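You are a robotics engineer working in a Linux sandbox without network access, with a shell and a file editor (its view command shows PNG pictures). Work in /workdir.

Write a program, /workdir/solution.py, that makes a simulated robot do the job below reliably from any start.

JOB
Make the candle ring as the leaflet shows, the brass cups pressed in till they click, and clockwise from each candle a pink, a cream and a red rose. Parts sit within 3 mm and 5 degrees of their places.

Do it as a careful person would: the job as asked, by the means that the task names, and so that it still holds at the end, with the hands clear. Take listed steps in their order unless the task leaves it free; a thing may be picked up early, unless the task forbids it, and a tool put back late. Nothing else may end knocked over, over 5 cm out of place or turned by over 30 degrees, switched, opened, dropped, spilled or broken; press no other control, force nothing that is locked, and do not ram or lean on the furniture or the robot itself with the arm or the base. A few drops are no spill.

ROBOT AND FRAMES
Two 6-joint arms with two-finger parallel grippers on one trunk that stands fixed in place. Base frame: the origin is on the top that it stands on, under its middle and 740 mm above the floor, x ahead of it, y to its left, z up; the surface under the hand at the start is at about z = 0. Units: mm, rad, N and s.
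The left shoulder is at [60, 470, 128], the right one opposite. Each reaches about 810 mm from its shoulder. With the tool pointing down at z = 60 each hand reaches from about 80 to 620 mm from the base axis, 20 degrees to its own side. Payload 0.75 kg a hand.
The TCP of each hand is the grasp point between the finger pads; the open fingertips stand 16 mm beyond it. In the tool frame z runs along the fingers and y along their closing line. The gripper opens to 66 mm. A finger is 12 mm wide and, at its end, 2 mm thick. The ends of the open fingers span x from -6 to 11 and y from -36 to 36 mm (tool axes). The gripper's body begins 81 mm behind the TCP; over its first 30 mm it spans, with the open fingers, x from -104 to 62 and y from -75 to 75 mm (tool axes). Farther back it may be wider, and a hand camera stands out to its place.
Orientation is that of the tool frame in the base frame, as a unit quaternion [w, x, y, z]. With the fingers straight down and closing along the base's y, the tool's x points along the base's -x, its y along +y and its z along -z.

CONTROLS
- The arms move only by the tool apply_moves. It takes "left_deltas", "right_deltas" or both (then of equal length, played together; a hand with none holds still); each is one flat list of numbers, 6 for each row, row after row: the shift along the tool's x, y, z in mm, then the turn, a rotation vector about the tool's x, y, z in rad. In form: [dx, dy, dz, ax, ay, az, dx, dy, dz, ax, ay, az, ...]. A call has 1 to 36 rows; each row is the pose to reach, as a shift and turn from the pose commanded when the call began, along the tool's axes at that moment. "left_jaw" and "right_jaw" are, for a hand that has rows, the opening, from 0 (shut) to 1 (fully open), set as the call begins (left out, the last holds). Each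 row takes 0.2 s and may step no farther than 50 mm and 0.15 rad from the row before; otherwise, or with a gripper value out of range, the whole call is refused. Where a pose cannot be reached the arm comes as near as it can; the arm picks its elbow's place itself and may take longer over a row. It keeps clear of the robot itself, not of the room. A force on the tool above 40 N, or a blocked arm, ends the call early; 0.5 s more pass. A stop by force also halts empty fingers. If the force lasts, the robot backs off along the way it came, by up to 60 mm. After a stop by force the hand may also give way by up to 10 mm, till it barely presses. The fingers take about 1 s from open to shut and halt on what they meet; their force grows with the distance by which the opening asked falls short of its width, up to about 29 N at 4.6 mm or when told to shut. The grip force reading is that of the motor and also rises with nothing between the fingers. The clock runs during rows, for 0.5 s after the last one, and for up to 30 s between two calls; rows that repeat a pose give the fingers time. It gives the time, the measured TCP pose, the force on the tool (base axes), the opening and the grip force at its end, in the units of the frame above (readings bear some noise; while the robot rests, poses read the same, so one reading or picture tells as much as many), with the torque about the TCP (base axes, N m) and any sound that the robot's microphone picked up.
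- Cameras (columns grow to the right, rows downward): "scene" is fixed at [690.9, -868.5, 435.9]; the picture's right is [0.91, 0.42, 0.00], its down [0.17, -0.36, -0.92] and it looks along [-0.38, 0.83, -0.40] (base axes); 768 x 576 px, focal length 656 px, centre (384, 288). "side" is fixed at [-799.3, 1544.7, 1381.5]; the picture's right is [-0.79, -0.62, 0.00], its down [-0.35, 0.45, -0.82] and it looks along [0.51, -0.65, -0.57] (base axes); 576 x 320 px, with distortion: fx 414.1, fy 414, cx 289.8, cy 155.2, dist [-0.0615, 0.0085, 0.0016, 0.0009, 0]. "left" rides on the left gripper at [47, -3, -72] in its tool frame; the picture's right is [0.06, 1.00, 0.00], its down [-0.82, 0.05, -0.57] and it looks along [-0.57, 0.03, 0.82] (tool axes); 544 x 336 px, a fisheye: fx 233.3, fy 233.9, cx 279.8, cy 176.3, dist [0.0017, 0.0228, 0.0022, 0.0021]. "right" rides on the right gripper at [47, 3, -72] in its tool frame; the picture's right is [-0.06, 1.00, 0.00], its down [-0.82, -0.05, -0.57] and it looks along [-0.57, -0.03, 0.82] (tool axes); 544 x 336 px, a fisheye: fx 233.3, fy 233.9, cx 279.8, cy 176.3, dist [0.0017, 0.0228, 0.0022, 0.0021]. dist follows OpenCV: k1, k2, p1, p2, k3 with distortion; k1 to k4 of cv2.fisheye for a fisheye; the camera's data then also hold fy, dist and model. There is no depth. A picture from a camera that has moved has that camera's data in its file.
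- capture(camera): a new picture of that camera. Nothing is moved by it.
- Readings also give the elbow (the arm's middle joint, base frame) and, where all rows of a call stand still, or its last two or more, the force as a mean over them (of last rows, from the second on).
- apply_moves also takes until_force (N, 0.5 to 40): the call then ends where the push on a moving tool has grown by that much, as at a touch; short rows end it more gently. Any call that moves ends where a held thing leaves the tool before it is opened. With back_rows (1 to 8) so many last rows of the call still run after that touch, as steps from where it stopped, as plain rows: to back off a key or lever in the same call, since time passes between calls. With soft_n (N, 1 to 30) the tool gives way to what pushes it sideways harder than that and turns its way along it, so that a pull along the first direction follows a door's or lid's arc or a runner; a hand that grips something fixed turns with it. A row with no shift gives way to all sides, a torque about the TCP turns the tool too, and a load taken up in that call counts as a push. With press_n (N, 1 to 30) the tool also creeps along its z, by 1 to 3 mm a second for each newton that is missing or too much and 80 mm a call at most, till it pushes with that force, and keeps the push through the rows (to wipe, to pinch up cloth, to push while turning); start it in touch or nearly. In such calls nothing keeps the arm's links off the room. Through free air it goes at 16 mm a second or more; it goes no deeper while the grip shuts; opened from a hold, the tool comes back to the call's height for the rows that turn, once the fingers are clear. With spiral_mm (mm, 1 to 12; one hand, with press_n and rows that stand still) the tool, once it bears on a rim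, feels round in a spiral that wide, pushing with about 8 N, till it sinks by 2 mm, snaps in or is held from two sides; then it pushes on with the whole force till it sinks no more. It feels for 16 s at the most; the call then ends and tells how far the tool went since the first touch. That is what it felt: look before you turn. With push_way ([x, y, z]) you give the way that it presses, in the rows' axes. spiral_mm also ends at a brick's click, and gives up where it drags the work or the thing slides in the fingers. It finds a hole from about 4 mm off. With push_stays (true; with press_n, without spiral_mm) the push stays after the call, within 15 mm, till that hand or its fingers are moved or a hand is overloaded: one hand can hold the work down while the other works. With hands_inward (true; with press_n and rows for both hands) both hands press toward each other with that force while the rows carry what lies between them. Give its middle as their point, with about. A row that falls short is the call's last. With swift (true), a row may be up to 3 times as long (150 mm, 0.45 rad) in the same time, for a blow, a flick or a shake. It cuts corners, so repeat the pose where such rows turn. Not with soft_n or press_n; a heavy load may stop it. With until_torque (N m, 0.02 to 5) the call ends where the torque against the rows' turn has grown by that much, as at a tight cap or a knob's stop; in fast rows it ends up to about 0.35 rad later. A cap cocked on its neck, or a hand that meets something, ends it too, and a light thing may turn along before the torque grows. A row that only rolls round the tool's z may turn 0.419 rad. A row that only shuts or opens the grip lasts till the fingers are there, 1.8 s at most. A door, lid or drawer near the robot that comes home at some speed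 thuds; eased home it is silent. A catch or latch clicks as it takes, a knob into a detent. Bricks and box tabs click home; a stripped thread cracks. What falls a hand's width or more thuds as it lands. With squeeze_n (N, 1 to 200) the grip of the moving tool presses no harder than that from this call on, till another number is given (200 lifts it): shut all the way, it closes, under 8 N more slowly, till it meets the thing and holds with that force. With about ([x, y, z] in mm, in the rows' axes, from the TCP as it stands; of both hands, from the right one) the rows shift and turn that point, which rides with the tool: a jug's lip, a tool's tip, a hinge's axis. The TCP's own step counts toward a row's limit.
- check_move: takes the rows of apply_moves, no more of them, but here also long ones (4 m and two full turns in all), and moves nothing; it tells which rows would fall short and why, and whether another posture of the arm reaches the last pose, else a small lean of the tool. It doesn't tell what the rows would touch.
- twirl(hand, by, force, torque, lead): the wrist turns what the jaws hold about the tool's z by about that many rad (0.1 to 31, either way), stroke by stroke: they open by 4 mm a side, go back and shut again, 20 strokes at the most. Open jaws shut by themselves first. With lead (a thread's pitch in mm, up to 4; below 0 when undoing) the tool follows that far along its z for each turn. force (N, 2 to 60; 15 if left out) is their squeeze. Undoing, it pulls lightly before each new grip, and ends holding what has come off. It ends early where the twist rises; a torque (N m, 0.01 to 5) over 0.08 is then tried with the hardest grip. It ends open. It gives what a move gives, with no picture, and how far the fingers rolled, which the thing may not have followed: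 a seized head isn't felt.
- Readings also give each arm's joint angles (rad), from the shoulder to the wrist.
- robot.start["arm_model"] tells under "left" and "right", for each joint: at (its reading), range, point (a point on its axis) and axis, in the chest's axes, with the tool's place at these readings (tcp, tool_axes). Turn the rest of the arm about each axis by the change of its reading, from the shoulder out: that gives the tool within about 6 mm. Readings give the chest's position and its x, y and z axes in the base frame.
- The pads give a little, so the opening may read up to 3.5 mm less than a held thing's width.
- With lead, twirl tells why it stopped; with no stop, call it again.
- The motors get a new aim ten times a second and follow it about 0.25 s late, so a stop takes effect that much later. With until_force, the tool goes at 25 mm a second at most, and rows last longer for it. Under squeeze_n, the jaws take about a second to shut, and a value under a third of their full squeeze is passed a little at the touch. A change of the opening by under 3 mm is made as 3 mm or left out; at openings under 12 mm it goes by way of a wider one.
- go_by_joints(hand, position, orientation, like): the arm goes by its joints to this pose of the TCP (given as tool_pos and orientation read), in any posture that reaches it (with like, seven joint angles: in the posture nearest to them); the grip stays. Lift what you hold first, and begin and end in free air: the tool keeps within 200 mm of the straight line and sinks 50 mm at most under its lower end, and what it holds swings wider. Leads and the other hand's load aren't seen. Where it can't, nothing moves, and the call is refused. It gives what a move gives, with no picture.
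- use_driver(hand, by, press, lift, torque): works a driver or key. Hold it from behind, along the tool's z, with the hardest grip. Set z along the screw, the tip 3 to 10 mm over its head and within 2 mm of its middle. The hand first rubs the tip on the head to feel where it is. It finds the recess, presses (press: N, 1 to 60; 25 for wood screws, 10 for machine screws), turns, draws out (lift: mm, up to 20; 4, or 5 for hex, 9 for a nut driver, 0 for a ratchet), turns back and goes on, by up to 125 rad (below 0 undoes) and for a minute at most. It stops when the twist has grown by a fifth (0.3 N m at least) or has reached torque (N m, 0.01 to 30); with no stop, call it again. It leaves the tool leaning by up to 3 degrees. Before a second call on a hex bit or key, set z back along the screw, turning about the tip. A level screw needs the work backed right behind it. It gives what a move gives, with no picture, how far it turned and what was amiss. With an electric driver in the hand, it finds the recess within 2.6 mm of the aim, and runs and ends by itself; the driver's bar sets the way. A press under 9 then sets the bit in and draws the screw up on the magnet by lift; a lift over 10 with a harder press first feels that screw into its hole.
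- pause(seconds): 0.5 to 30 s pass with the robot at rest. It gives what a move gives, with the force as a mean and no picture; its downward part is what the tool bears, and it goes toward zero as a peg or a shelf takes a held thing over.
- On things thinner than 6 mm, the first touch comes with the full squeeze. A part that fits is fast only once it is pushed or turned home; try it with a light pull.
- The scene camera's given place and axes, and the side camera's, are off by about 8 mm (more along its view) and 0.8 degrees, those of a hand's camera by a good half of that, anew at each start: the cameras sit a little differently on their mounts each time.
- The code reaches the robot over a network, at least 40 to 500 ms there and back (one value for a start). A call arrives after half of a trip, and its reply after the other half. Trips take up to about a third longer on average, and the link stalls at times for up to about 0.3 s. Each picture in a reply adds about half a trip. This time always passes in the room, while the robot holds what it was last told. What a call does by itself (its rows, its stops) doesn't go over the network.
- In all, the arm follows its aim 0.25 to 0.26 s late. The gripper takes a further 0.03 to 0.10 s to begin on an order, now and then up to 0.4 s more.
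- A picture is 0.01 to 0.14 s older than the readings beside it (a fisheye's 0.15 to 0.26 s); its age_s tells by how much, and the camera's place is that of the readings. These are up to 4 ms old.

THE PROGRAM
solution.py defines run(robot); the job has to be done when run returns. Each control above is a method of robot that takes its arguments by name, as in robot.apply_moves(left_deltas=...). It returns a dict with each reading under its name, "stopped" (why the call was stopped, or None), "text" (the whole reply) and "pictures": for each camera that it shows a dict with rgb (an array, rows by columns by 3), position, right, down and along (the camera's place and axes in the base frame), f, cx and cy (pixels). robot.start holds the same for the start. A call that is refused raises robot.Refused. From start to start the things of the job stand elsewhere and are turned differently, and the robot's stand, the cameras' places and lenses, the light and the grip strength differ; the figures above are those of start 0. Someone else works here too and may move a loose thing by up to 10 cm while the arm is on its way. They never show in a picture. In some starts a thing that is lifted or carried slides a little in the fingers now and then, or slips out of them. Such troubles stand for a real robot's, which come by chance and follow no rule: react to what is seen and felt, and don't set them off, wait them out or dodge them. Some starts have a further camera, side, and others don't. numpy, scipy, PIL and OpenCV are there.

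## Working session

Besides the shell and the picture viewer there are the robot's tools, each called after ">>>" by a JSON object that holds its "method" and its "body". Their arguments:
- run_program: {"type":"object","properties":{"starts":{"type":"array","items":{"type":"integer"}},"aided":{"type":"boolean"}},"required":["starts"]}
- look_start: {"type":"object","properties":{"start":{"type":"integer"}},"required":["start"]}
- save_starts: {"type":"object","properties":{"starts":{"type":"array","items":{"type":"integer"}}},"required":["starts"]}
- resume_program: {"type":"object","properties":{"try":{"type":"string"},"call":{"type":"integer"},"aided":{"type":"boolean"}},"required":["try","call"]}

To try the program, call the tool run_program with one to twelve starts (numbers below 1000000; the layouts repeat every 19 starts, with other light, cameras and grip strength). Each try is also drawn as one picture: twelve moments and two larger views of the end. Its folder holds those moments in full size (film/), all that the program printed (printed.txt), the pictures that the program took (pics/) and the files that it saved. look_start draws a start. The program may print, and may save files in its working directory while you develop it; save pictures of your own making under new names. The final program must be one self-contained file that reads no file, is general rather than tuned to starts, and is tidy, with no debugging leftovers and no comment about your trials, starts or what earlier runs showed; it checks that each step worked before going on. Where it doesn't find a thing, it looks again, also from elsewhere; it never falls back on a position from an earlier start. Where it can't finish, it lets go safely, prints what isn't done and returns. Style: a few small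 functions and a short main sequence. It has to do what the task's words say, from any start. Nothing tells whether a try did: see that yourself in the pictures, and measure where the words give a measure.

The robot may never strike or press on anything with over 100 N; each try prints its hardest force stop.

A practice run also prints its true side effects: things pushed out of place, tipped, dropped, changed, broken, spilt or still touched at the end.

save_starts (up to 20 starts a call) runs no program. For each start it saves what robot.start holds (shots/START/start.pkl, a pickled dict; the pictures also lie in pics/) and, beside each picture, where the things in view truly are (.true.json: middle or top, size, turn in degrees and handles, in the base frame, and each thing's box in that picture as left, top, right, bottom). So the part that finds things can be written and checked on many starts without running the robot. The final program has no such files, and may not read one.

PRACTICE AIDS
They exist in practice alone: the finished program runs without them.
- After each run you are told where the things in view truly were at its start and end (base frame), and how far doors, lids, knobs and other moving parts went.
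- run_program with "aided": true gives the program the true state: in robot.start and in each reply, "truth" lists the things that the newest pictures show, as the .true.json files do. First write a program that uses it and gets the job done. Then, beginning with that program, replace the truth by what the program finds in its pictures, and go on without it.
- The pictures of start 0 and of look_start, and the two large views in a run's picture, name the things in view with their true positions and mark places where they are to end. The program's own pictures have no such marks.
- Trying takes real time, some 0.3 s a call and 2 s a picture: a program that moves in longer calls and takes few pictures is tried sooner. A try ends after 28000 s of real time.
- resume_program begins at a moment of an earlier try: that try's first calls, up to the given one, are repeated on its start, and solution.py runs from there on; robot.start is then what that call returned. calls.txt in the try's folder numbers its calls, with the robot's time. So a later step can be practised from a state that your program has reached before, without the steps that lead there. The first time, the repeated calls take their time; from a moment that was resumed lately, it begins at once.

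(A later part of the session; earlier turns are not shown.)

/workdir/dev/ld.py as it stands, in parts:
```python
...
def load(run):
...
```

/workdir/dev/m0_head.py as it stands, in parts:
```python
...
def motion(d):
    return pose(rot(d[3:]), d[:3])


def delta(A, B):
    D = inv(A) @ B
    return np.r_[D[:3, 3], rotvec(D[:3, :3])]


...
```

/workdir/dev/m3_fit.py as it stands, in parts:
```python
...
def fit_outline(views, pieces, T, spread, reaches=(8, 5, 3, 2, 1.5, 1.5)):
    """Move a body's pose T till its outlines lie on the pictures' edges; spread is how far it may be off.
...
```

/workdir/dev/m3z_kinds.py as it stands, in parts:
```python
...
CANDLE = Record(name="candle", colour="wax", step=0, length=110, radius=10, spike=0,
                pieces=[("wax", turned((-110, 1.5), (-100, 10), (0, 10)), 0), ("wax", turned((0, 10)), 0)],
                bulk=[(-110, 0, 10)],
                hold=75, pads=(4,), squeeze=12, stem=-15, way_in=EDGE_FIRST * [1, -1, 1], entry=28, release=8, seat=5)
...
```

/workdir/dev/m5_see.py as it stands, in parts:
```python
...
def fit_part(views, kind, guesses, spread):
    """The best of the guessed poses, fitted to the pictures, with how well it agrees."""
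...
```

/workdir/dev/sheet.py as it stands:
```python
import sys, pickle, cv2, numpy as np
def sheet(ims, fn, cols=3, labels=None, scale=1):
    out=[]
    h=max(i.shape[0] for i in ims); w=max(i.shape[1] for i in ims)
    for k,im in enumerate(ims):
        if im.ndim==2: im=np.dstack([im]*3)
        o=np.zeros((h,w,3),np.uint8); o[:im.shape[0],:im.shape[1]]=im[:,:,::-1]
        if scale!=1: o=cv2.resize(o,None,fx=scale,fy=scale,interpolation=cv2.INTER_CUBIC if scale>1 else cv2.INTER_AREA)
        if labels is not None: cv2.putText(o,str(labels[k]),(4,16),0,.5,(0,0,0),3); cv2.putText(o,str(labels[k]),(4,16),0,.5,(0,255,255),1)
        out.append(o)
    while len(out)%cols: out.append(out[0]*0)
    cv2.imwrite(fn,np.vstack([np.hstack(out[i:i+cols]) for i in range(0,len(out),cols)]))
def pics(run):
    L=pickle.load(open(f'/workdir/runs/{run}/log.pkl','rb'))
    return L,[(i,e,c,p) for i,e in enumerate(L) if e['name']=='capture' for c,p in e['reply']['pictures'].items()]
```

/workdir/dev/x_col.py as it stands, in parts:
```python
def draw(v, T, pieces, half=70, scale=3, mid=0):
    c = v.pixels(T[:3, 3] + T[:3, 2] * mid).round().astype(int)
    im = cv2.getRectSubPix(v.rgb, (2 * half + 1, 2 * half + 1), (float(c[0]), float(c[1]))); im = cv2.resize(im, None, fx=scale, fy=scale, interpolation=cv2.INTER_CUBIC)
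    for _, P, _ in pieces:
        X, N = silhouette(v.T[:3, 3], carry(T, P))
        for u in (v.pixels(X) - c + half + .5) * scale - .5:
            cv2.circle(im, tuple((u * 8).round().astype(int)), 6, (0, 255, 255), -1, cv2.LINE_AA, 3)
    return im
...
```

```bash
cd /workdir/dev; cat m7_work.py m8_main.py x_log.py; cat hv.py c6.py ld.py ed.py
```

```text
SLANTS = (.3, .45, .6, .8)


def grip_pose(hold, slant, pad, roll=0.0, flip=0):
    """The tool in a part's frame: slanting from the part's axis toward its x, the camera on the tip's side unless flipped."""
    return pose(rot(EZ * roll) @ rot(-EY * slant) @ rot(EZ * np.pi * flip), -EZ * hold) @ pose(np.eye(3), [-2.5, 0, -pad])


def axis_frame(T, up=EZ):
    return along(T[:3, 3], T[:3, 2], up)


def holding(held, frame):
    """The tool's pose that puts the held part at this frame, with the hand on the side of its x."""
    return frame @ inv(axis_frame(held.T, -EZ))


def slant_of(held):
    return np.arctan2(held.T[0, 2], held.T[2, 2])


def show_pose(arm):
    s = SIDE[arm.side]
    return holding(arm.held, along([220, 23 * s, 205], heading(-2.1 * s)))


def leanings(T, pivot, axis):
    """The pose, and the same tipped about an axis through the pivot."""
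    for angle in (0, .3, -.3, .6, -.6):
        yield pose(rot(axis * angle), pivot) @ shifted(T, -pivot)


def over_hole(held, p, turn, height, shift=0, lean=0):
    """The tool's pose that holds the part this high over p, shifted and leaning along the fingers' closing line."""
    across = heading(turn + np.pi / 2)
    return holding(held, along(p + EZ * height + across * shift, -EZ - across * lean, heading(turn)))


def plan_placing(bench, arm, held, hole):
    kind, p, options = held.kind, hole_at(bench.ring, hole), []
    for turn, spare in product(TURNS, (7, 4)):
        T, edge = over_hole(held, p, turn, kind.release), over_hole(held, p, turn, kind.entry, *kind.way_in[0, 1:])
        options.append(Record(poses=[T, drawn_back(T, 30), drawn_back(T, 65), edge, over_hole(held, p, turn, kind.entry + 30)],
                              turn=turn, gap=2 * (kind.radius + spare), enough=spare + 3,
                              worth=heading(turn) @ unit(shoulder(arm.side) - p) + bench.random.random()))
    return bench.room(arm, 0).choose(arm, options)


def ease_of_placing(bench, arm, kind, hole):
    """For each slant of the grip, how well the arm can set the part in: 0 at best, under -5 if it had better not."""
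    grips = {slant: Record(kind=kind, T=inv(grip_pose(kind.hold, slant, kind.pads[0]))) for slant in SLANTS}
    return {slant: min(plan_placing(bench, arm, held, hole).room - 9, 0) - 10 * abs(slant - .6) for slant, held in grips.items()}


def plan_grasp(bench, arm, part, ease, near=None):
    """The best grip on a loose part, given the ease of placing it; near is a tool pose to keep close to."""
    kind, frame, options = part.kind, axis_frame(part.T), []
    inward = unit((shoulder(arm.side) - frame[:3, 3]) * [1, 1, 0])
    slants = SLANTS + ((1.0, 1.2, 1.4, 1.57, 1.75, 1.95) if kind.stem else ())
    for slant, roll, flip in product(slants, TURNS, (0, 1) if kind.stem else (0,)):
        T = frame @ grip_pose(0, slant, 0, roll, flip)
        tilt, direct = np.arccos(np.clip(-T[2, 2], -1, 1)), slant in SLANTS and not flip
        worth = max(ease[slant] if direct else max(ease.values()) - 3, -9 - 4 * (slant < 1.1)) - 4 * tilt - flip
        worth += .5 * bench.random.random() - (0 if near is None else 3 * norm(delta(near, T)[3:]))
        worth -= .3 * max(160 - norm(carry(T, [[0, 37, -41], [0, -37, -41]]) - shoulder(arm.side) + EZ * 88, axis=1).min(), 0)
        for pad, spare in product(kind.pads, (9, 6, 3.5)) if tilt < 1.1 else ():
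            T = frame @ grip_pose(kind.hold, slant, pad, roll, flip)
            poses = [T, drawn_back(T, 25), drawn_back(T, 65), shifted(T, EZ * 35), shifted(T, EZ * 85 + inward * 20)]
            options.append(Record(poses=poses, part=part, gap=2 * (kind.radius + spare), worth=worth - .4 * (pad - kind.pads[0]), enough=spare))
    return bench.room(arm, -4, part).choose(arm, options)


def has_hold(arm, kind):
    return -9 < arm.gap() - 2 * kind.radius < 4


def pick(bench, kind, ease):
    """Take up the part of this kind that is easiest to get at; returns the arm that holds it."""
    plans = [plan_grasp(bench, arm, part, ease[arm]) for part in bench.loose if part.kind is kind for arm in bench.arms]
    plans = [plan for plan in plans if plan.room > -6]
    if not plans:
        raise Trouble(f"no {kind.name} is in sight and reach")
    plan = max(plans, key=lambda plan: plan.merit + 20 * min(plan.part.score, .9))
    arm, part, across = plan.arm, plan.part, plan.poses[0][:3, 1]
    bench.park(arm.other)
    side = bench.look_at(arm, middle(part), across, .7)
    bench.go(arm, plan.poses[2], jaw=plan.gap)
    found = fit_part([side, arm.look()], kind, leanings(part.T, middle(part), across), [6, 6, 6, *[.2 if kind.spike else .04] * 2, .1])
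    note("  pick", arm.side, middle(part), "room %.1f gap %.0f" % (plan.room, plan.gap), "agree", found.agree, "change", delta(part.T, found.T))
    part.T = found.T
    if found.agree.min() < .3 or (plan := plan_grasp(bench, arm, part, ease[arm], plan.poses[0])).room < -6:
        raise Trouble(f"a {kind.name} is not where it was")
    T, close, far, lifted, high = plan.poses
    bench.go(arm, far, jaw=plan.gap)
    for stop in (close, T):
        arm.line(stop, step=12)
        arm.settle(stop, within=1.0 if plan.room < 6 else 1.6)
    note("    at", delta(T, arm.here()), "room %.1f gap %.0f" % (plan.room, plan.gap))
    arm.grip(0, squeeze_n=kind.squeeze)
    note("    gap", arm.gap())
    if not has_hold(arm, kind):
        raise Trouble(f"the fingers missed a {kind.name}")
    arm.held = Record(kind=kind, T=inv(arm.here()) @ part.T)
    arm.held.T[1, 3] -= middle(arm.held)[1]
    bench.loose.remove(part)
    arm.line(lifted, step=8)
    arm.line(high)
    return arm


def measure(arm, views):
    """Find how the held part sits in the fingers; tells whether it was clearly seen."""
    hand, kind = views[0].tool, arm.held.kind
    if not has_hold(arm, kind):
        raise Trouble(f"a {kind.name} has left the fingers")
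    found = fit_part(views, kind, leanings(hand @ arm.held.T, hand[:3, 3], hand[:3, 1]), [6, 6, 6, .2, .2, .1])
    note("    measure", found.agree, "change", delta(hand @ arm.held.T, found.T), "held", (inv(hand) @ found.T)[:3, 3], "%.2f" % slant_of(arm.held))
    if found.agree.min() > .25:
        arm.held.T = inv(hand) @ found.T
    return found.agree.min() > .25


def show(bench, arm):
    """Hold the part up before both cameras."""
    bench.go(arm, show_pose(arm))
    T = arm.here() @ arm.held.T
    side = bench.look_at(arm.other, T[:3, 3], arm.here()[:3, 1], 1.2, 140)
    return measure(arm, [arm.look(), side])


def hand_over(giver, taker, T, part, squeeze, width, opening):
    """The taker moves in to the pose T and grips the part; if it has it, the giver lets go and backs off."""
    taker.line(T, step=15)
    taker.settle(T, within=1.5)
    before, gap = taker.gap(), taker.grip(0, squeeze_n=squeeze)
    note("    hand_over", taker.side, gap)
    if max(2, width - 9) < gap < width + 4:
        giver.held, taker.held = None, Record(kind=part.kind, T=inv(taker.here()) @ part.T)
    free = taker if giver.held else giver
    free.grip(opening if free is giver else before)
    free.back_off(50)
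    return free is giver


def regrip(bench, arm, slant):
    """Change the grip to this slant, while the other hand holds the part by its lower end."""
    kind, other = arm.held.kind, arm.other
    arm.line(show_pose(arm))
    part, width = Record(kind=kind, T=axis_frame(arm.here() @ arm.held.T)), 2 * kind.bulk[-1][2]
    vise = part.T @ grip_pose(-kind.stem, 2.37, 7, -SIDE[arm.side] * np.pi / 2)
    bench.go(other, drawn_back(vise, 40), jaw=width + 16)
    if not hand_over(arm, other, vise, part, 15, width, 2 * kind.radius + 21):
        return
    grip = grip_pose(kind.hold, slant, kind.pads[0])
    for _ in range(2):
        bench.go(arm, drawn_back(part.T @ grip, 50))
        found = fit_part([arm.look()], kind, [part.T], [2, 2, 2, .06, .06, .01])
        note("    regrip", found.agree, delta(part.T, found.T))
        part.T = axis_frame(found.T)
        if hand_over(other, arm, part.T @ grip, part, kind.squeeze, 2 * kind.radius, width + 24):
            return
    raise Trouble(f"the grip on a {kind.name} could not be changed")


def grip_suits(held):
    """Whether the part sits squarely in the fingers, and so that they stay clear of the ring."""
    x, _, z = carry(inv(axis_frame(held.T, -EZ)), [2.5, 0, held.kind.pads[0]])
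    return .2 < slant_of(held) < .95 and abs(held.T[1, 2]) < .2 and abs(x) < 8 and abs(z + held.kind.hold) < 2 + held.kind.length / 7


def press(arm, T):
    """Push the held cup home, harder and harder till it clicks."""
    for force in (8, 13, 18, 23, 28, 33):
        clicked = arm.link.clicks
        arm.push_down(T, arm.held.T[:3, 3], force)
        note("    press", force, delta(T @ arm.held.T, arm.here() @ arm.held.T), arm.link.last[arm.side + "_ft_force"], arm.link.clicks)
        if clicked:
            break
    arm.follow([arm.joints()])
    return arm.link.clicks > 0


def offset(views, kind, T):
    """How far the pictures show the part's middle from where the pose T has it."""
    found = fit_part(views, kind, [T], [4, 4, 4, .08, .08, .3])
    note("    offset", found.agree, middle(found) - middle(Record(kind=kind, T=T)), found.T[:2, 2])
    return middle(found) - middle(Record(kind=kind, T=T)) if found.agree.max() > .25 else np.full(3, 99)


def insert(bench, arm, hole, nudge):
    """Set the held part into its hole under the other hand's camera; tells whether it went in."""
    held, kind, other, p = arm.held, arm.held.kind, arm.other, hole_at(bench.ring, hole)
    plan = plan_placing(bench, arm, held, hole)
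    if plan.room < -4:
        return False

    def above(*station):
        return over_hole(held, hole_at(bench.ring, hole) + nudge, plan.turn, *station)

    side = bench.look_at(other, p + EZ * (kind.entry - kind.spike + 15), plan.poses[0][:3, 1], .85, other_at=plan.poses)
    if not bench.track_ring([side]):
        bench.overview(other)
        return False
    if norm(hole_at(bench.ring, hole) - p) > 8:
        return False
    bench.go(arm, above(kind.entry + 30))
    views = [arm.look(), other.look()]
    if not (bench.track_ring(views) and measure(arm, views) and grip_suits(held)):
        return False
    first, *way_in = [above(*station) for station in kind.way_in + [kind.entry, 0, 0]]
    arm.line(first, step=12)
    arm.settle(first, carry(held.T, EZ * kind.spike), .6)
    arm.link.clicks = 0
    for stops, slack in ((way_in, 5.5), ([above(kind.release)], 12 if kind is CUP else 8)):
        arm.line(*stops, step=3)
        lag = (arm.here() @ held.T - stops[-1] @ held.T)[:3, 3]
        note("    lag", lag)
        if lag[2] > slack:
            break
    else:
        if press(arm, above(0)) if kind is CUP else norm(offset([arm.look(), other.look()], kind, above(kind.release) @ held.T)) < 6:
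            arm.grip(plan.gap)
            arm.held = None
            arm.back_off(60)
            return True
    arm.line(above(kind.entry + 30), step=8)
    return False


def put_down(bench, arm):
    """Leave the held part on a free spot of the table that both arms reach."""
    kind, options, things = arm.held.kind, [], bench.room(arm, -200)
    for x, y in product(np.arange(90, 520, 25), np.arange(-300, 301, 25)):
        worth = min(things.distance(np.array([x, y, 15])), 70) - max(norm(shoulder(side) - [x, y, 0]) for side in SIDE) / 6
        for turn in TURNS[::2]:
            frame = along([x, y, kind.radius + 2], heading(turn)) @ pose(np.eye(3), EZ * (kind.length - kind.spike) / 2)
            if kind is COLLAR:
                frame = along([x, y, 2], -EZ, heading(turn))
            T = holding(arm.held, frame)
            options.append(Record(poses=[T, shifted(T, EZ * 75), drawn_back(T, 65)], gap=2 * kind.radius + 18, enough=10,
                                  worth=worth - norm(ik(arm.side, T)[3::2])))
    plan = bench.room(arm, -4).choose(arm, options)
    if plan.room > -5:
        bench.go(arm, plan.poses[1])
        arm.line(plan.poses[0], step=12)
        arm.settle(plan.poses[0], within=2.5, upright=1)
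        arm.grip(plan.gap)
        bench.loose.append(Record(kind=kind, T=arm.here() @ arm.held.T, score=1))
        note("  put down", middle(bench.loose[-1]))
        arm.held = None
        arm.line(plan.poses[2])
    return not arm.held


def lay_aside(bench, arm):
    bench.park(arm.other)
    for _ in range(3):
        if put_down(bench, arm):
            return
        if arm.held.kind.stem and show(bench, arm):
            regrip(bench, arm, np.pi / 2)
            bench.park(arm.other)
    raise Trouble(f"there is no place for a {arm.held.kind.name}")


def install(bench, kind, hole):
    """Fetch a part and set it in; if only the other arm has room to do that, lay it where that arm can take it."""
    ease = {arm: ease_of_placing(bench, arm, kind, hole) for arm in bench.arms}
    note("  ease", *[np.array([*e.values()]) for e in ease.values()])
    arm = pick(bench, kind, ease)
    if max(ease[arm].values()) < min(-5, max(ease[arm.other].values()) - 3):
        return lay_aside(bench, arm)
    for attempt in range(8):
        if kind.spike and not show(bench, arm):
            continue
        if not grip_suits(arm.held) or plan_placing(bench, arm, arm.held, hole).room < 0 and attempt < 2:
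            if not kind.stem:
                break
            regrip(bench, arm, max(ease[arm], key=ease[arm].get))
        elif insert(bench, arm, hole, bench.random.normal(size=3) * [.4, .4, 0] * max(attempt - 2, 0)):
            bench.placed.append((kind, hole))
            views = [arm.look(), arm.other.look()]
            bench.track_ring(views)
            offset(views, kind, bench.seat(kind, hole).T)
            return
    raise Trouble(f"a {kind.name} would not go in")


def clear_hands(bench):
    """After a mishap: draw the empty hand away, and leave on the table what the other one holds."""
    for arm in sorted(bench.arms, key=lambda arm: bool(arm.held)):
        if arm.held and arm.gap() > 2:
            arm.line(shifted(arm.here(), EZ * np.clip(150 - arm.here()[2, 3], 0, 60)))
            lay_aside(bench, arm)
        else:
            arm.held = None
            arm.grip(min(arm.gap() + 14, 66))
            arm.back_off(50)
        bench.park(arm)


def check_ring(bench):
    """Look at the finished ring, and strike off what does not sit in its place."""
    views = []
    for arm in bench.arms:
        bench.park(arm.other)
        views += bench.overview(arm)
    bench.park(arm)
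    for kind, hole in list(bench.placed):
        seat = bench.seat(kind, hole)
        note(kind.name, hole)
        offset(best_views(views, middle(seat), 4), kind, seat.T)


def run(robot):
    bench = Bench(robot)
    for arm in bench.arms:
        arm.sync()
    for attempt in range(4):
        try:
            if attempt:
                clear_hands(bench)
            bench.survey(shake=attempt > 0)
            while todo := [step for step in STEPS if step not in bench.placed]:
                install(bench, *todo[0])
            check_ring(bench)
            return
        except Trouble as trouble:
            print("Trouble:", trouble)


import pickle, time as _t, copy, traceback
LOG, SNAPS, TAG, BENCH = [], {}, [None], []
def note(*a): print(len(LOG), *a)
_call = Link.call
def _logged(self, name, **kw):
    r = _call(self, name, **kw)
    LOG.append(dict(name=name, args=kw, reply=dict(r), tag=TAG[0]))
    if r.get('stopped'): note('STOP', TAG[0], r['stopped'])
    s = [l for l in r['text'].split('\n') if 'sound' in l or 'heard' in l or 'out of reach' in l]
    if s: note('SOUND', str(s)[:200])
    return r
Link.call = _logged
_look = Arm.look
def _logged_look(self):
    v = _look(self)
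    LOG[-1]['error'] = self.error.copy(); LOG[-1]['gap'] = v.gap; LOG[-1]['held'] = self.held and (self.held.kind.name, self.held.T.copy())
    return v
Arm.look = _logged_look
_init = Bench.__init__
def _logged_init(self, robot):
    _init(self, robot); BENCH.append(self)
Bench.__init__ = _logged_init
KINDS = {k.name: k for k in (CUP, COLLAR, CANDLE, RED, CREAM, PINK)}
def state(b):
    return copy.deepcopy(dict(ring=b.ring, doubt=b.doubt, furniture=b.furniture, loose=[(p.kind.name, p.T, p.score) for p in b.loose], placed=[(k.name, h) for k, h in b.placed],
                arms={a.side: {k: v for k, v in vars(a).items() if k not in ('link', 'other', 'held', 'fingers')} for a in b.arms}))
_install = install
def install(bench, kind, hole):
    TAG[0] = '%s %d' % (kind.name, hole); SNAPS[len(LOG)] = state(bench)
    note('==', TAG[0], 't=%.0f' % bench.arms[0].link.last['time'], bench.ring)
    _install(bench, kind, hole)
def restore(robot, run, n):
    D = pickle.load(open('/workdir/runs/%s/log.pkl' % run, 'rb')); S = D['snaps'][n]
    b = Bench(Record(start=D['start'])); link = b.arms[0].link; link.robot, link.last = robot, robot.start
    if 'time' not in link.last: link.call('pause', seconds=.5)
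    b.ring, b.doubt, b.furniture = S['ring'], S['doubt'], S['furniture']
    b.loose = [Record(kind=KINDS[k], T=T, score=s) for k, T, s in S['loose']]; b.placed = [(KINDS[k], h) for k, h in S['placed']]
    for a in b.arms: vars(a).update(S['arms'][a.side]); a.fingers = D['arms'][a.side]['fingers']
    LOG[:] = D['log'][:n]; SNAPS.update({k: v for k, v in D['snaps'].items() if k < n}); robot.start = D['start']
    return b
_run = run
def run(robot):
    try:
        _run(robot)
    except Exception:
        traceback.print_exc(file=__import__('sys').stdout)
    finally:
        b = BENCH[0]; note('end t=%.0f' % b.arms[0].link.last['time'], len(b.placed), b.ring)
        pickle.dump(dict(log=LOG, start=dict(robot.start), snaps=SNAPS, end=state(b), arms={a.side: {k: v for k, v in vars(a).items() if k not in ('link', 'other', 'held')} for a in b.arms}), open('log.pkl', 'wb'))
np.set_printoptions(precision=2, suppress=True, linewidth=200)
# hv.py RUN n ... : for the two captures before call n draw the held part: prior (left) and fit (right)
from ld import *
KINDS={k.name:k for k in (CUP,COLLAR,CANDLE,RED,CREAM,PINK)}
run=sys.argv[1]; D=load(run); V=D['V']; ims=[];lab=[]
for n in map(int,sys.argv[2:]):
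    idx=[i for i in sorted(V) if i<n][-2:]
    own=[i for i in idx if D['log'][i]['held']][0]; name,H=D['log'][own]['held']; kind=KINDS[name]; hand=V[own].tool
    views=[V[own]]+[V[i] for i in idx if i!=own]
    f=fit_part(views,kind,[hand@H],[6,6,6,.2,.2,.1])
    print(n,f.agree,delta(hand@H,f.T))
    for v in views:
        mid=(kind.spike-kind.length)/2; h=int((kind.length+kind.spike+30)*.55*233/norm(v.T[:3,3]-f.T[:3,3]-f.T[:3,2]*mid)); h=min(h,120)
        ims+= [cv2.resize(draw(v,T,kind.pieces,h,360/(2*h+1),mid),(360,360)) for T in (hand@H,f.T)]; lab+=[f'{v.i} {v.arm.side} prior','fit']
sheet(ims,'/workdir/v/a.png',4,lab)
# replay all in-hand measurements: fresh fit, joint fit
from ld import *
import copy
KINDS={k.name:k for k in (CUP,COLLAR,CANDLE,RED,CREAM,PINK)}
run=sys.argv[1]; D=load(run); V=D['V']; L=D['log']; want=sys.argv[2]
prev=None
for i in sorted(V):
    h=L[i]['held']
    if not h or want not in h[0]: continue
    j=i+2 if i+2 in V and not L[i+2]['held'] else max(k for k in V if k<i)
    kind=KINDS[h[0]]; hand=V[i].tool; views=[V[i],V[j]]; T=hand@h[1]
    low=T[2,3]<36+kind.entry-5; show=abs(T[2,2])<.5 or T[2,3]>190
    if low: prev=None; continue
    # same calibration for both
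    a=V[j].arm; 
    f=fit_part(views,kind,[T]+([T@motion([0,0,d,0,0,0]) for d in (10,20,30)] if kind is CANDLE else []),[6,6,6,.2,.2,.1]); H=inv(hand)@f.T; tip=carry(H,EZ*kind.spike); tip0=carry(h[1],EZ*kind.spike)
    out=f'{i} {V[i].arm.side[0]} {h[0][:4]} {"show" if show else "over"} {f.agree} {f.score:.2f} tip {tip} d {tip-tip0}'
    if prev and not show and kind.spike:
        old=[]
        for v in prev[0]: v=copy.copy(v); v.T=hand@inv(prev[1])@v.T; old.append(v)
        g=fit_part(old+views,kind,[hand@prev[2]],[6,6,6,.2,.2,.1]); tp=carry(prev[2],EZ*kind.spike)
        out+=f' | fresh-show {tip-tp} joint-show {carry(inv(hand)@g.T,EZ*kind.spike)-tp} {g.agree}'
    if not show or not kind.spike: print(out)
    prev=(views,hand,H) if show else None
import pickle, sys, glob, os
sys.path.insert(0,'/workdir/dev')
from sheet import sheet
from plot import plots
for f in sorted(glob.glob('/workdir/dev/m[0-9]*_*.py')): exec(compile(open(f).read(),f,'exec'))
np.set_printoptions(precision=2, suppress=True, linewidth=170)
class FakeLink:
    def __init__(s,last): s.last=last
def load(run):
    D=pickle.load(open(f'/workdir/runs/{run}/log.pkl','rb'))
    link=FakeLink(D['start']); arms={}
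    for s in SIDE:
        arms[s]=a=Arm.__new__(Arm); a.link=link; a.side=s; a.__dict__.update(D['arms'][s])
    D['arm']=arms; V={}
    for i,e in enumerate(D['log']):
        if e['name']=='capture' and e['args']['camera'] in SIDE:
            a=arms[e['args']['camera']]; link.call=lambda *x,**k: e['reply']
            a.error=e.get('error',a.error); v=a.look(); v.gap=e.get('gap',66); v.i=i; v.tag=e['tag']; V[i]=v
        elif 'time' in e['reply']: link.last=e['reply']
    D['V']=V
    return D
def aims(D,side):
    """(index, aim rows, reading) for each move of a side"""
    a=D['arm'][side]; a.link.last=D['start']; aim=a.reading(); out=[]
    for i,e in enumerate(D['log']):
        if e['name']=='go_by_joints' and e['args']['hand']==side:
            w,x,y,z=e['args']['orientation']; aim=pose(Rotation.from_quat([x,y,z,w]).as_matrix(),e['args']['position'])
        if e['name']=='apply_moves' and side+'_deltas' in e['args']:
            rows=[aim@motion(d) for d in np.reshape(e['args'][side+'_deltas'],(-1,6))]
            a.link.last=e['reply']; out.append((i,rows,a.reading())); aim=rows[-1]
            if e['reply']['stopped']: aim=a.reading()
    return out
exec(open('/workdir/dev/x_col.py').read())
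import json
STARTS=[1,2,3,4,5,9,10,12,15,16,17,18]
def truth(s):
    T={}
    for f in glob.glob(f'/workdir/shots/{s%19}/pics/*.true.json'):
        for t in json.load(open(f))['things']: T[(t['name'],*t['centre'])]=t
    return list(T.values())
STARTS=list(range(19))
def survey_run(s): return load(os.path.basename(glob.glob(f'/workdir/runs/01[45]_start{s}')[0]))
_survey_run=survey_run
def survey_run(s):
    D=_survey_run(s); ring,E=pickle.load(open('/workdir/dev/recal.pkl','rb'))[s]
    for k,a in D['arm'].items(): a.error=E[k]
    for v in D['V'].values(): v.arm.locate(v)
    D['ring']=ring
    return D
_survey_run2=survey_run
def survey_run(s):
    D=_survey_run2(s); D['views']=list(D['V'].values())
    for a in D['arm'].values(): balance(a,D['views'])
    T=truth(s); D['off']=np.r_[D['ring'][:2]-[t for t in T if 'ring' in t['name']][0]['centre'][:2],0]; D['truth']=T
    return D
def sub(f,a,b,n=1):
    s=open('/workdir/dev/'+f).read(); assert s.count(a)>=1,(f,a); open('/workdir/dev/'+f,'w').write(s.replace(a,b) if n==0 else s.replace(a,b,n))
```

```bash
cd /workdir/dev; cat x_col.py | head -60; grep -n "candle" ../runs/019_start0/printed.txt | head -40 | cut -c1-200; sed -n '/== candle 0/,$p' ../runs/019_start0/printed.txt | grep -v " ring " | cut -c1-190 | head -70
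```

```text
def draw(v, T, pieces, half=70, scale=3, mid=0):
    c = v.pixels(T[:3, 3] + T[:3, 2] * mid).round().astype(int)
    im = cv2.getRectSubPix(v.rgb, (2 * half + 1, 2 * half + 1), (float(c[0]), float(c[1]))); im = cv2.resize(im, None, fx=scale, fy=scale, interpolation=cv2.INTER_CUBIC)
    for _, P, _ in pieces:
        X, N = silhouette(v.T[:3, 3], carry(T, P))
        for u in (v.pixels(X) - c + half + .5) * scale - .5:
            cv2.circle(im, tuple((u * 8).round().astype(int)), 6, (0, 255, 255), -1, cv2.LINE_AA, 3)
    return im
def note(*a): print(*a)
5:125 loose red rose [150.  43.  25.] 1.54; pink rose [152. 269.  22.] 1.53; pink rose [418. 177.  49.] 1.49; collar [ 180. -266.    9.] 1.47; collar [ 139. -146.    8.] 1.46; red rose [ 82. 135.  17.
557:1383 == candle 0 t=2372 [356.68  -2.77  -0.01]
577:1460 == candle 4 t=2535 [356.26  -2.02  -0.01]
590:1495 == candle 8 t=2607 [356.78  -2.94  -0.01]
593:Trouble: a candle is not where it was
598:1630 loose candle [ 397. -338.   61.] 0.93;
599:1630 == candle 8 t=2875 [356.92  -3.01  -0.  ]
612:Trouble: a candle would not go in
616:Trouble: there is no place for a candle
620:Trouble: there is no place for a candle
1383 == candle 0 t=2372 [356.68  -2.77  -0.01]
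1383   ease [-inf -1.5  0.  -2. ] [-3.  -1.5  0.  -2. ]
1390   pick right [ 404.29 -202.07   61.07] room 9.0 gap 38 agree [0.4  0.58] change [ 0.37  0.43 -1.67 -0.   -0.    0.05]
1393     at [ 0.62 -0.13  0.24  0.   -0.   -0.  ] room 9.0 gap 38
1395     gap 19.4
1415     measure [0.6  0.15] change [ 0.91 -0.98 -0.36  0.03  0.01 -0.  ] held [45.03  0.87 65.04] 0.60
1441     measure [0.58 0.31] change [ 1.37  0.81  1.32 -0.03  0.02 -0.01] held [44.51  1.37 67.43] 0.60
1447    settle [-1.39  0.    0.44 -0.39  0.6   0.13]
1449     lag [-0.09 -0.6  -3.18]
1450     lag [ 0.44  0.22 -1.08]
1454     offset [0.58 0.46] [0.55 0.86 0.7 ] [-0.01 -0.07]
1460     offset [0.44 0.34] [ 1.25 -0.56  2.3 ] [-0.01 -0.01]
1460 == candle 4 t=2535 [356.26  -2.02  -0.01]
1460   ease [-3.  -1.5  0.  -2. ] [-3.  -1.5  0.  -2. ]
1467   pick right [ 400.57 -270.08   61.17] room 9.0 gap 38 agree [0.34 0.5 ] change [ 0.1  -0.3  -1.75  0.   -0.    0.01]
1470     at [0.72 0.44 0.27 0.   0.   0.  ] room 9.0 gap 38
1472     gap 19.5
1482     measure [0.65 0.51] change [-0.09  0.33  0.33 -0.   -0.01 -0.04] held [43.93 -0.01 66.17] 0.60
1484     lag [ 0.39 -0.01 -1.56]
1485     lag [ 0.02 -0.07 -0.75]
1489     offset [0.51 0.78] [ 0.57 -0.45 -0.75] [-0.02 -0.01]
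1495     offset [0.62 0.55] [ 0.16 -0.67  2.25] [-0.01 -0.  ]
1495 == candle 8 t=2607 [356.78  -2.94  -0.01]
1495   ease [-3.  -1.5  0.  -2. ] [-3.  -1.5  0.  -2. ]
1502   pick right [ 396.64 -337.39   61.12] room 9.0 gap 38 agree [0.28 0.52] change [-0.4  -0.06 -1.63  0.01  0.    0.01]
Trouble: a candle is not where it was
1630 plate white 0.9448611
1630 plate wood 0.5376732
1630 plate white 0.48343047
1630 loose candle [ 397. -338.   61.] 0.93;
1630 == candle 8 t=2875 [356.92  -3.01  -0.  ]
1630   ease [-3.  -1.5  0.  -2. ] [-3.  -1.5  0.  -2. ]
1636   pick right [ 396.66 -337.57   61.17] room 9.0 gap 38 agree [0.32 0.58] change [-0.22 -0.39 -1.76  0.01  0.   -0.02]
1642     at [ 0.96 -0.31  0.12  0.01 -0.01 -0.  ] room 9.0 gap 38
1644     gap 19.4
Trouble: a candle would not go in
1729     measure [0.09 0.58] change [ 1.84 -0.47 -1.59  0.02  0.01 -0.  ] held [42.61 -1.34 64.87] 0.61
1735     measure [0.09 0.5 ] change [-1.59  0.43 -1.55  0.01 -0.02 -0.01] held [43.11  2.15 64.53] 0.61
1741     measure [0.08 0.52] change [-2.85  0.71 -1.88  0.   -0.04  0.  ] held [43.06  3.42 64.16] 0.61
Trouble: there is no place for a candle
1751     measure [0.08 0.49] change [-2.05 -0.08 -1.11  0.01 -0.03 -0.01] held [42.91  2.56 65.21] 0.61
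1757     measure [0.07 0.49] change [-1.99 -0.18 -2.05  0.02 -0.03  0.  ] held [42.29  2.49 64.49] 0.61
1763     measure [0.2  0.32] change [ -9.46 -19.33   0.25  -0.02  -0.12  -0.03] held [27.37  8.29 77.58] 0.61
Trouble: there is no place for a candle
1763 end t=3180 17 [356.69  -2.85  -0.  ]
```

```bash
cd /workdir/dev; cat > hv2.py <<'E'
# candle overlays: whole picture, prior and +30
from ld import *
run=sys.argv[1]; D=load(run); V=D['V']; ims=[];lab=[]
for n in map(int,sys.argv[2:]):
    idx=[i for i in sorted(V) if i<n][-2:]
    own=[i for i in idx if D['log'][i]['held']][0]; name,H=D['log'][own]['held']; hand=V[own].tool
    views=[V[own]]+[V[i] for i in idx if i!=own]
    fs=[fit_part(views,CANDLE,[hand@H@motion([0,0,d,0,0,0])],[6,6,6,.2,.2,.1]) for d in (0,30)]
    for f in fs: print(n,f.agree,f.score,delta(hand@H,f.T), fit_outline(views,CANDLE.pieces,f.T,[6,6,6,.2,.2,.1])[1:])
    for v in views:
        for f in fs:
            ims.append(cv2.resize(draw(v,f.T,CANDLE.pieces,130,2,-30 if f is fs[0] else -60),(440,440))); lab.append(f'{v.i} {v.arm.side}')
sheet(ims,'/workdir/v/a.png',4,lab)
E
OMP_NUM_THREADS=1 python hv2.py 019_start0 1441 1482 | cut -c1-200
```

```text
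1441 [0.7  0.55] 0.5689440770907928 [ 1.14  0.16  0.73  0.01  0.02 -0.  ] (array([[0.61, 0.63],
       [0.57, 0.5 ]]), array([[0.73, 0.97],
       [0.83, 1.  ]]))
1441 [0.84 0.82] 0.7464209251657639 [ 0.43 -0.88 28.7   0.02 -0.01 -0.01] (array([[0.62, 0.94],
       [0.62, 1.  ]]), array([[0.84, 1.  ],
       [0.87, 1.  ]]))
1482 [0.67 0.81] 0.6802179590806485 [-0.19  0.68  1.1  -0.01 -0.01 -0.06] (array([[0.63, 0.58],
       [0.86, 0.64]]), array([[0.68, 0.98],
       [0.82, 0.94]]))
1482 [0.87 0.88] 0.7922007648211791 [-0.19  0.12 31.38  0.   -0.01 -0.02] (array([[0.69, 1.  ],
       [0.82, 0.9 ]]), array([[0.86, 1.  ],
       [0.85, 1.  ]]))
```

View /workdir/v/a.png

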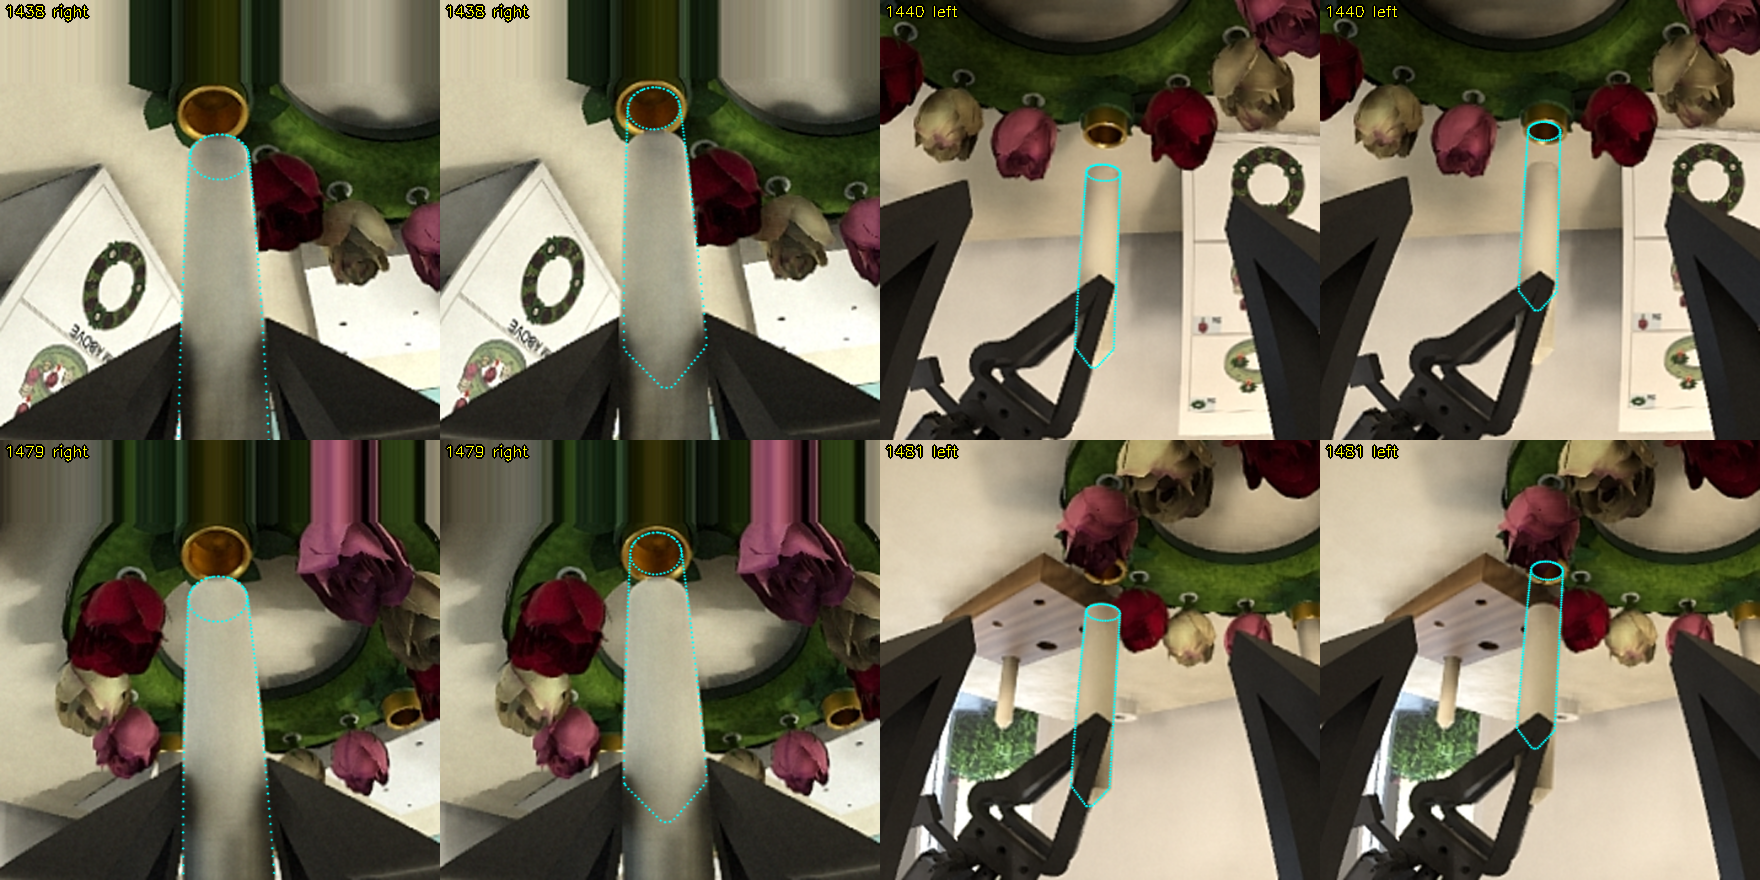

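```bash
cd /workdir/runs/019_start0; ls; ls pics | head -8; ls pics | wc -l; du -sh . pics log.pkl; head -5 calls.txt; cat pics/$(ls pics | grep json | sed -n 8p) | head -c 700; echo; cat ../../dev/evalsee.py ../../dev/t.py; nproc; free -m
```

```text
calls.txt
film
film.png
log.pkl
pics
printed.txt
solution.py
000_left.json
000_left.png
000_right.json
000_right.png
000_scene.json
000_scene.png
000_side.json
000_side.png
706
288M	.
1 0.9 s go_by_joints
2 2.0 s go_by_joints
3 6.2 s apply_moves
4 12.9 s apply_moves
5 14.5 s pause
{"position": [357.4, 60.9, 241.3], "right": [0.8103, 0.5854, -0.0249], "down": [0.3041, -0.3838, 0.8719], "along": [0.5009, -0.714, -0.4891], "f": 233.3, "cx": 279.8, "cy": 176.3, "fy": 233.9, "dist": [0.0017, 0.0228, 0.0022, 0.0021], "model": "fisheye", "age_s": 0.19}
from ld import *
import time
for s in map(int,sys.argv[1:]):
    D=survey_run(s); V=D['views']; t=time.time(); lo,hi=(-70,-640),(700,620)
    note=lambda *a: None
    F=dict(rack=find_plate(V,'white',RACK,45),block=find_plate(V,'wood',BLOCK,90)); F['leaflet']=find_plate(V,'white',LEAFLET,45,Room([solid(F['rack'],0,25,0,(100,100))]))
    print(s,*['%s (%.0f %.0f %.1f)'%(n,T[0,3],T[1,3],np.degrees(np.arctan2(T[1,0],T[0,0]))) for n,T in F.items()],end='')
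    parts=find_parts(V,lo,hi,F['block'])
    for k in (CUP,COLLAR,CANDLE,RED,CREAM,PINK):
        o=''
        for p in [p for p in parts if p.kind is k][:4]:
            T=p.T
            if k is CUP: o+=' %.2f'%(p.score); continue
            tr=min([t for t in D['truth'] if k.name.split()[-1] in t['name']],key=lambda t:norm(t['centre']+D['off']-T[:3,3]))
            e=(T[:3,3] if k.spike else middle(p))-tr['centre']-D['off']
            o+=' %.2f'%p.score+('(%.0fmm)'%(norm(e)) if norm(e)>10 else '')
        print(' |',k.name[:4],o,end='')
    pickle.dump(dict(F=F,parts=[(p.kind.name,p.T,p.score) for p in parts],ring=D['ring'],err={k:a.error for k,a in D['arm'].items()}),open(f'seen/{s}.pkl','wb'))
    print(flush=True)
from ld import *
import time
KINDS={k.name:k for k in (CUP,COLLAR,CANDLE,RED,CREAM,PINK)}
def fake_bench(s):
    S=pickle.load(open(f'seen/{s}.pkl','rb')); b=Bench.__new__(Bench); b.random=np.random.default_rng(1)
    arms=[]
    for side in SIDE:
        a=Arm.__new__(Arm); a.side=side; a.error=S['err'][side]; a.held=None; a.mount=pose(np.eye(3),[47,0,-72])
        a.q=a.joints_for(tool([290,400*SIDE[side],270])); a.joints=(lambda a=a:a.q); a.gap=lambda:66; arms.append(a)
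    arms[0].other,arms[1].other=arms[::-1]; b.arms=arms; b.ring=S['ring']; b.placed=[]; F=S['F']; leaflet=F['leaflet']
    b.furniture=[solid(F['rack'],0,25,0,RACK[:2]), solid(F['block'], 0, BLOCK[2], 0, BLOCK[:2]), solid(spot(leaflet[0, 3] + 395, 0), 0, 900, 0, (200, 2000)),
                          solid(leaflet @ motion([-21, 0, 0, 0, .52, 0]) @ spot(50, 0), 0, 330, 0, (53, 215))]
    b.loose=[]
    for n,T,sc in S['parts']:
        if sum(p.kind.name==n for p in b.loose)<3: b.loose.append(Record(kind=KINDS[n],T=T,score=sc))
    return b
if __name__=='__main__':
  for s in map(int,sys.argv[1:]):
    b=fake_bench(s); t=time.time(); out=''
    for kind,hole in STEPS:
        plans=[plan_grasp(b,p) for p in b.loose if p.kind is kind]
        plan=max(plans,key=lambda p:p.merit)
        if plan.room<-50: out+=f' [{kind.name} NONE {[middle(p).round() for p in b.loose if p.kind is kind]}]'; b.loose.remove([p for p in b.loose if p.kind is kind][0]); continue
        a=plan.arm; part=plan.part; L=inv(plan.poses[0])@part.T; phi=np.arctan2(L[0,2],L[2,2]); b.loose.remove(part)
        tilt=np.arccos(-plan.poses[0][2,2])
        if abs(phi)>.9: L=inv(grip_pose(kind.hold,.6,kind.pads[0]))
        a.held=Record(kind=kind,T=L); pl=plan_placing(b,a,hole); a.held=None; b.placed.append((kind,hole))
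        if plan.room<5 or pl.room<5 or (a.side=='left')!=('rose' in kind.name) or tilt>.75:
            out+=f' [{kind.name} {a.side[0]} {middle(part).round().astype(int)} phi {phi:.2f} tilt {tilt:.2f} pad {plan.pad} room {plan.room:.1f}/{plan.enough}; hole {hole} {pl.room:.1f}]'
    print(s,round(time.time()-t),out,flush=True)
2
               total        used        free      shared  buff/cache   available
Mem:            3984         324        3390          13         501        3660
Swap:              0           0           0
```

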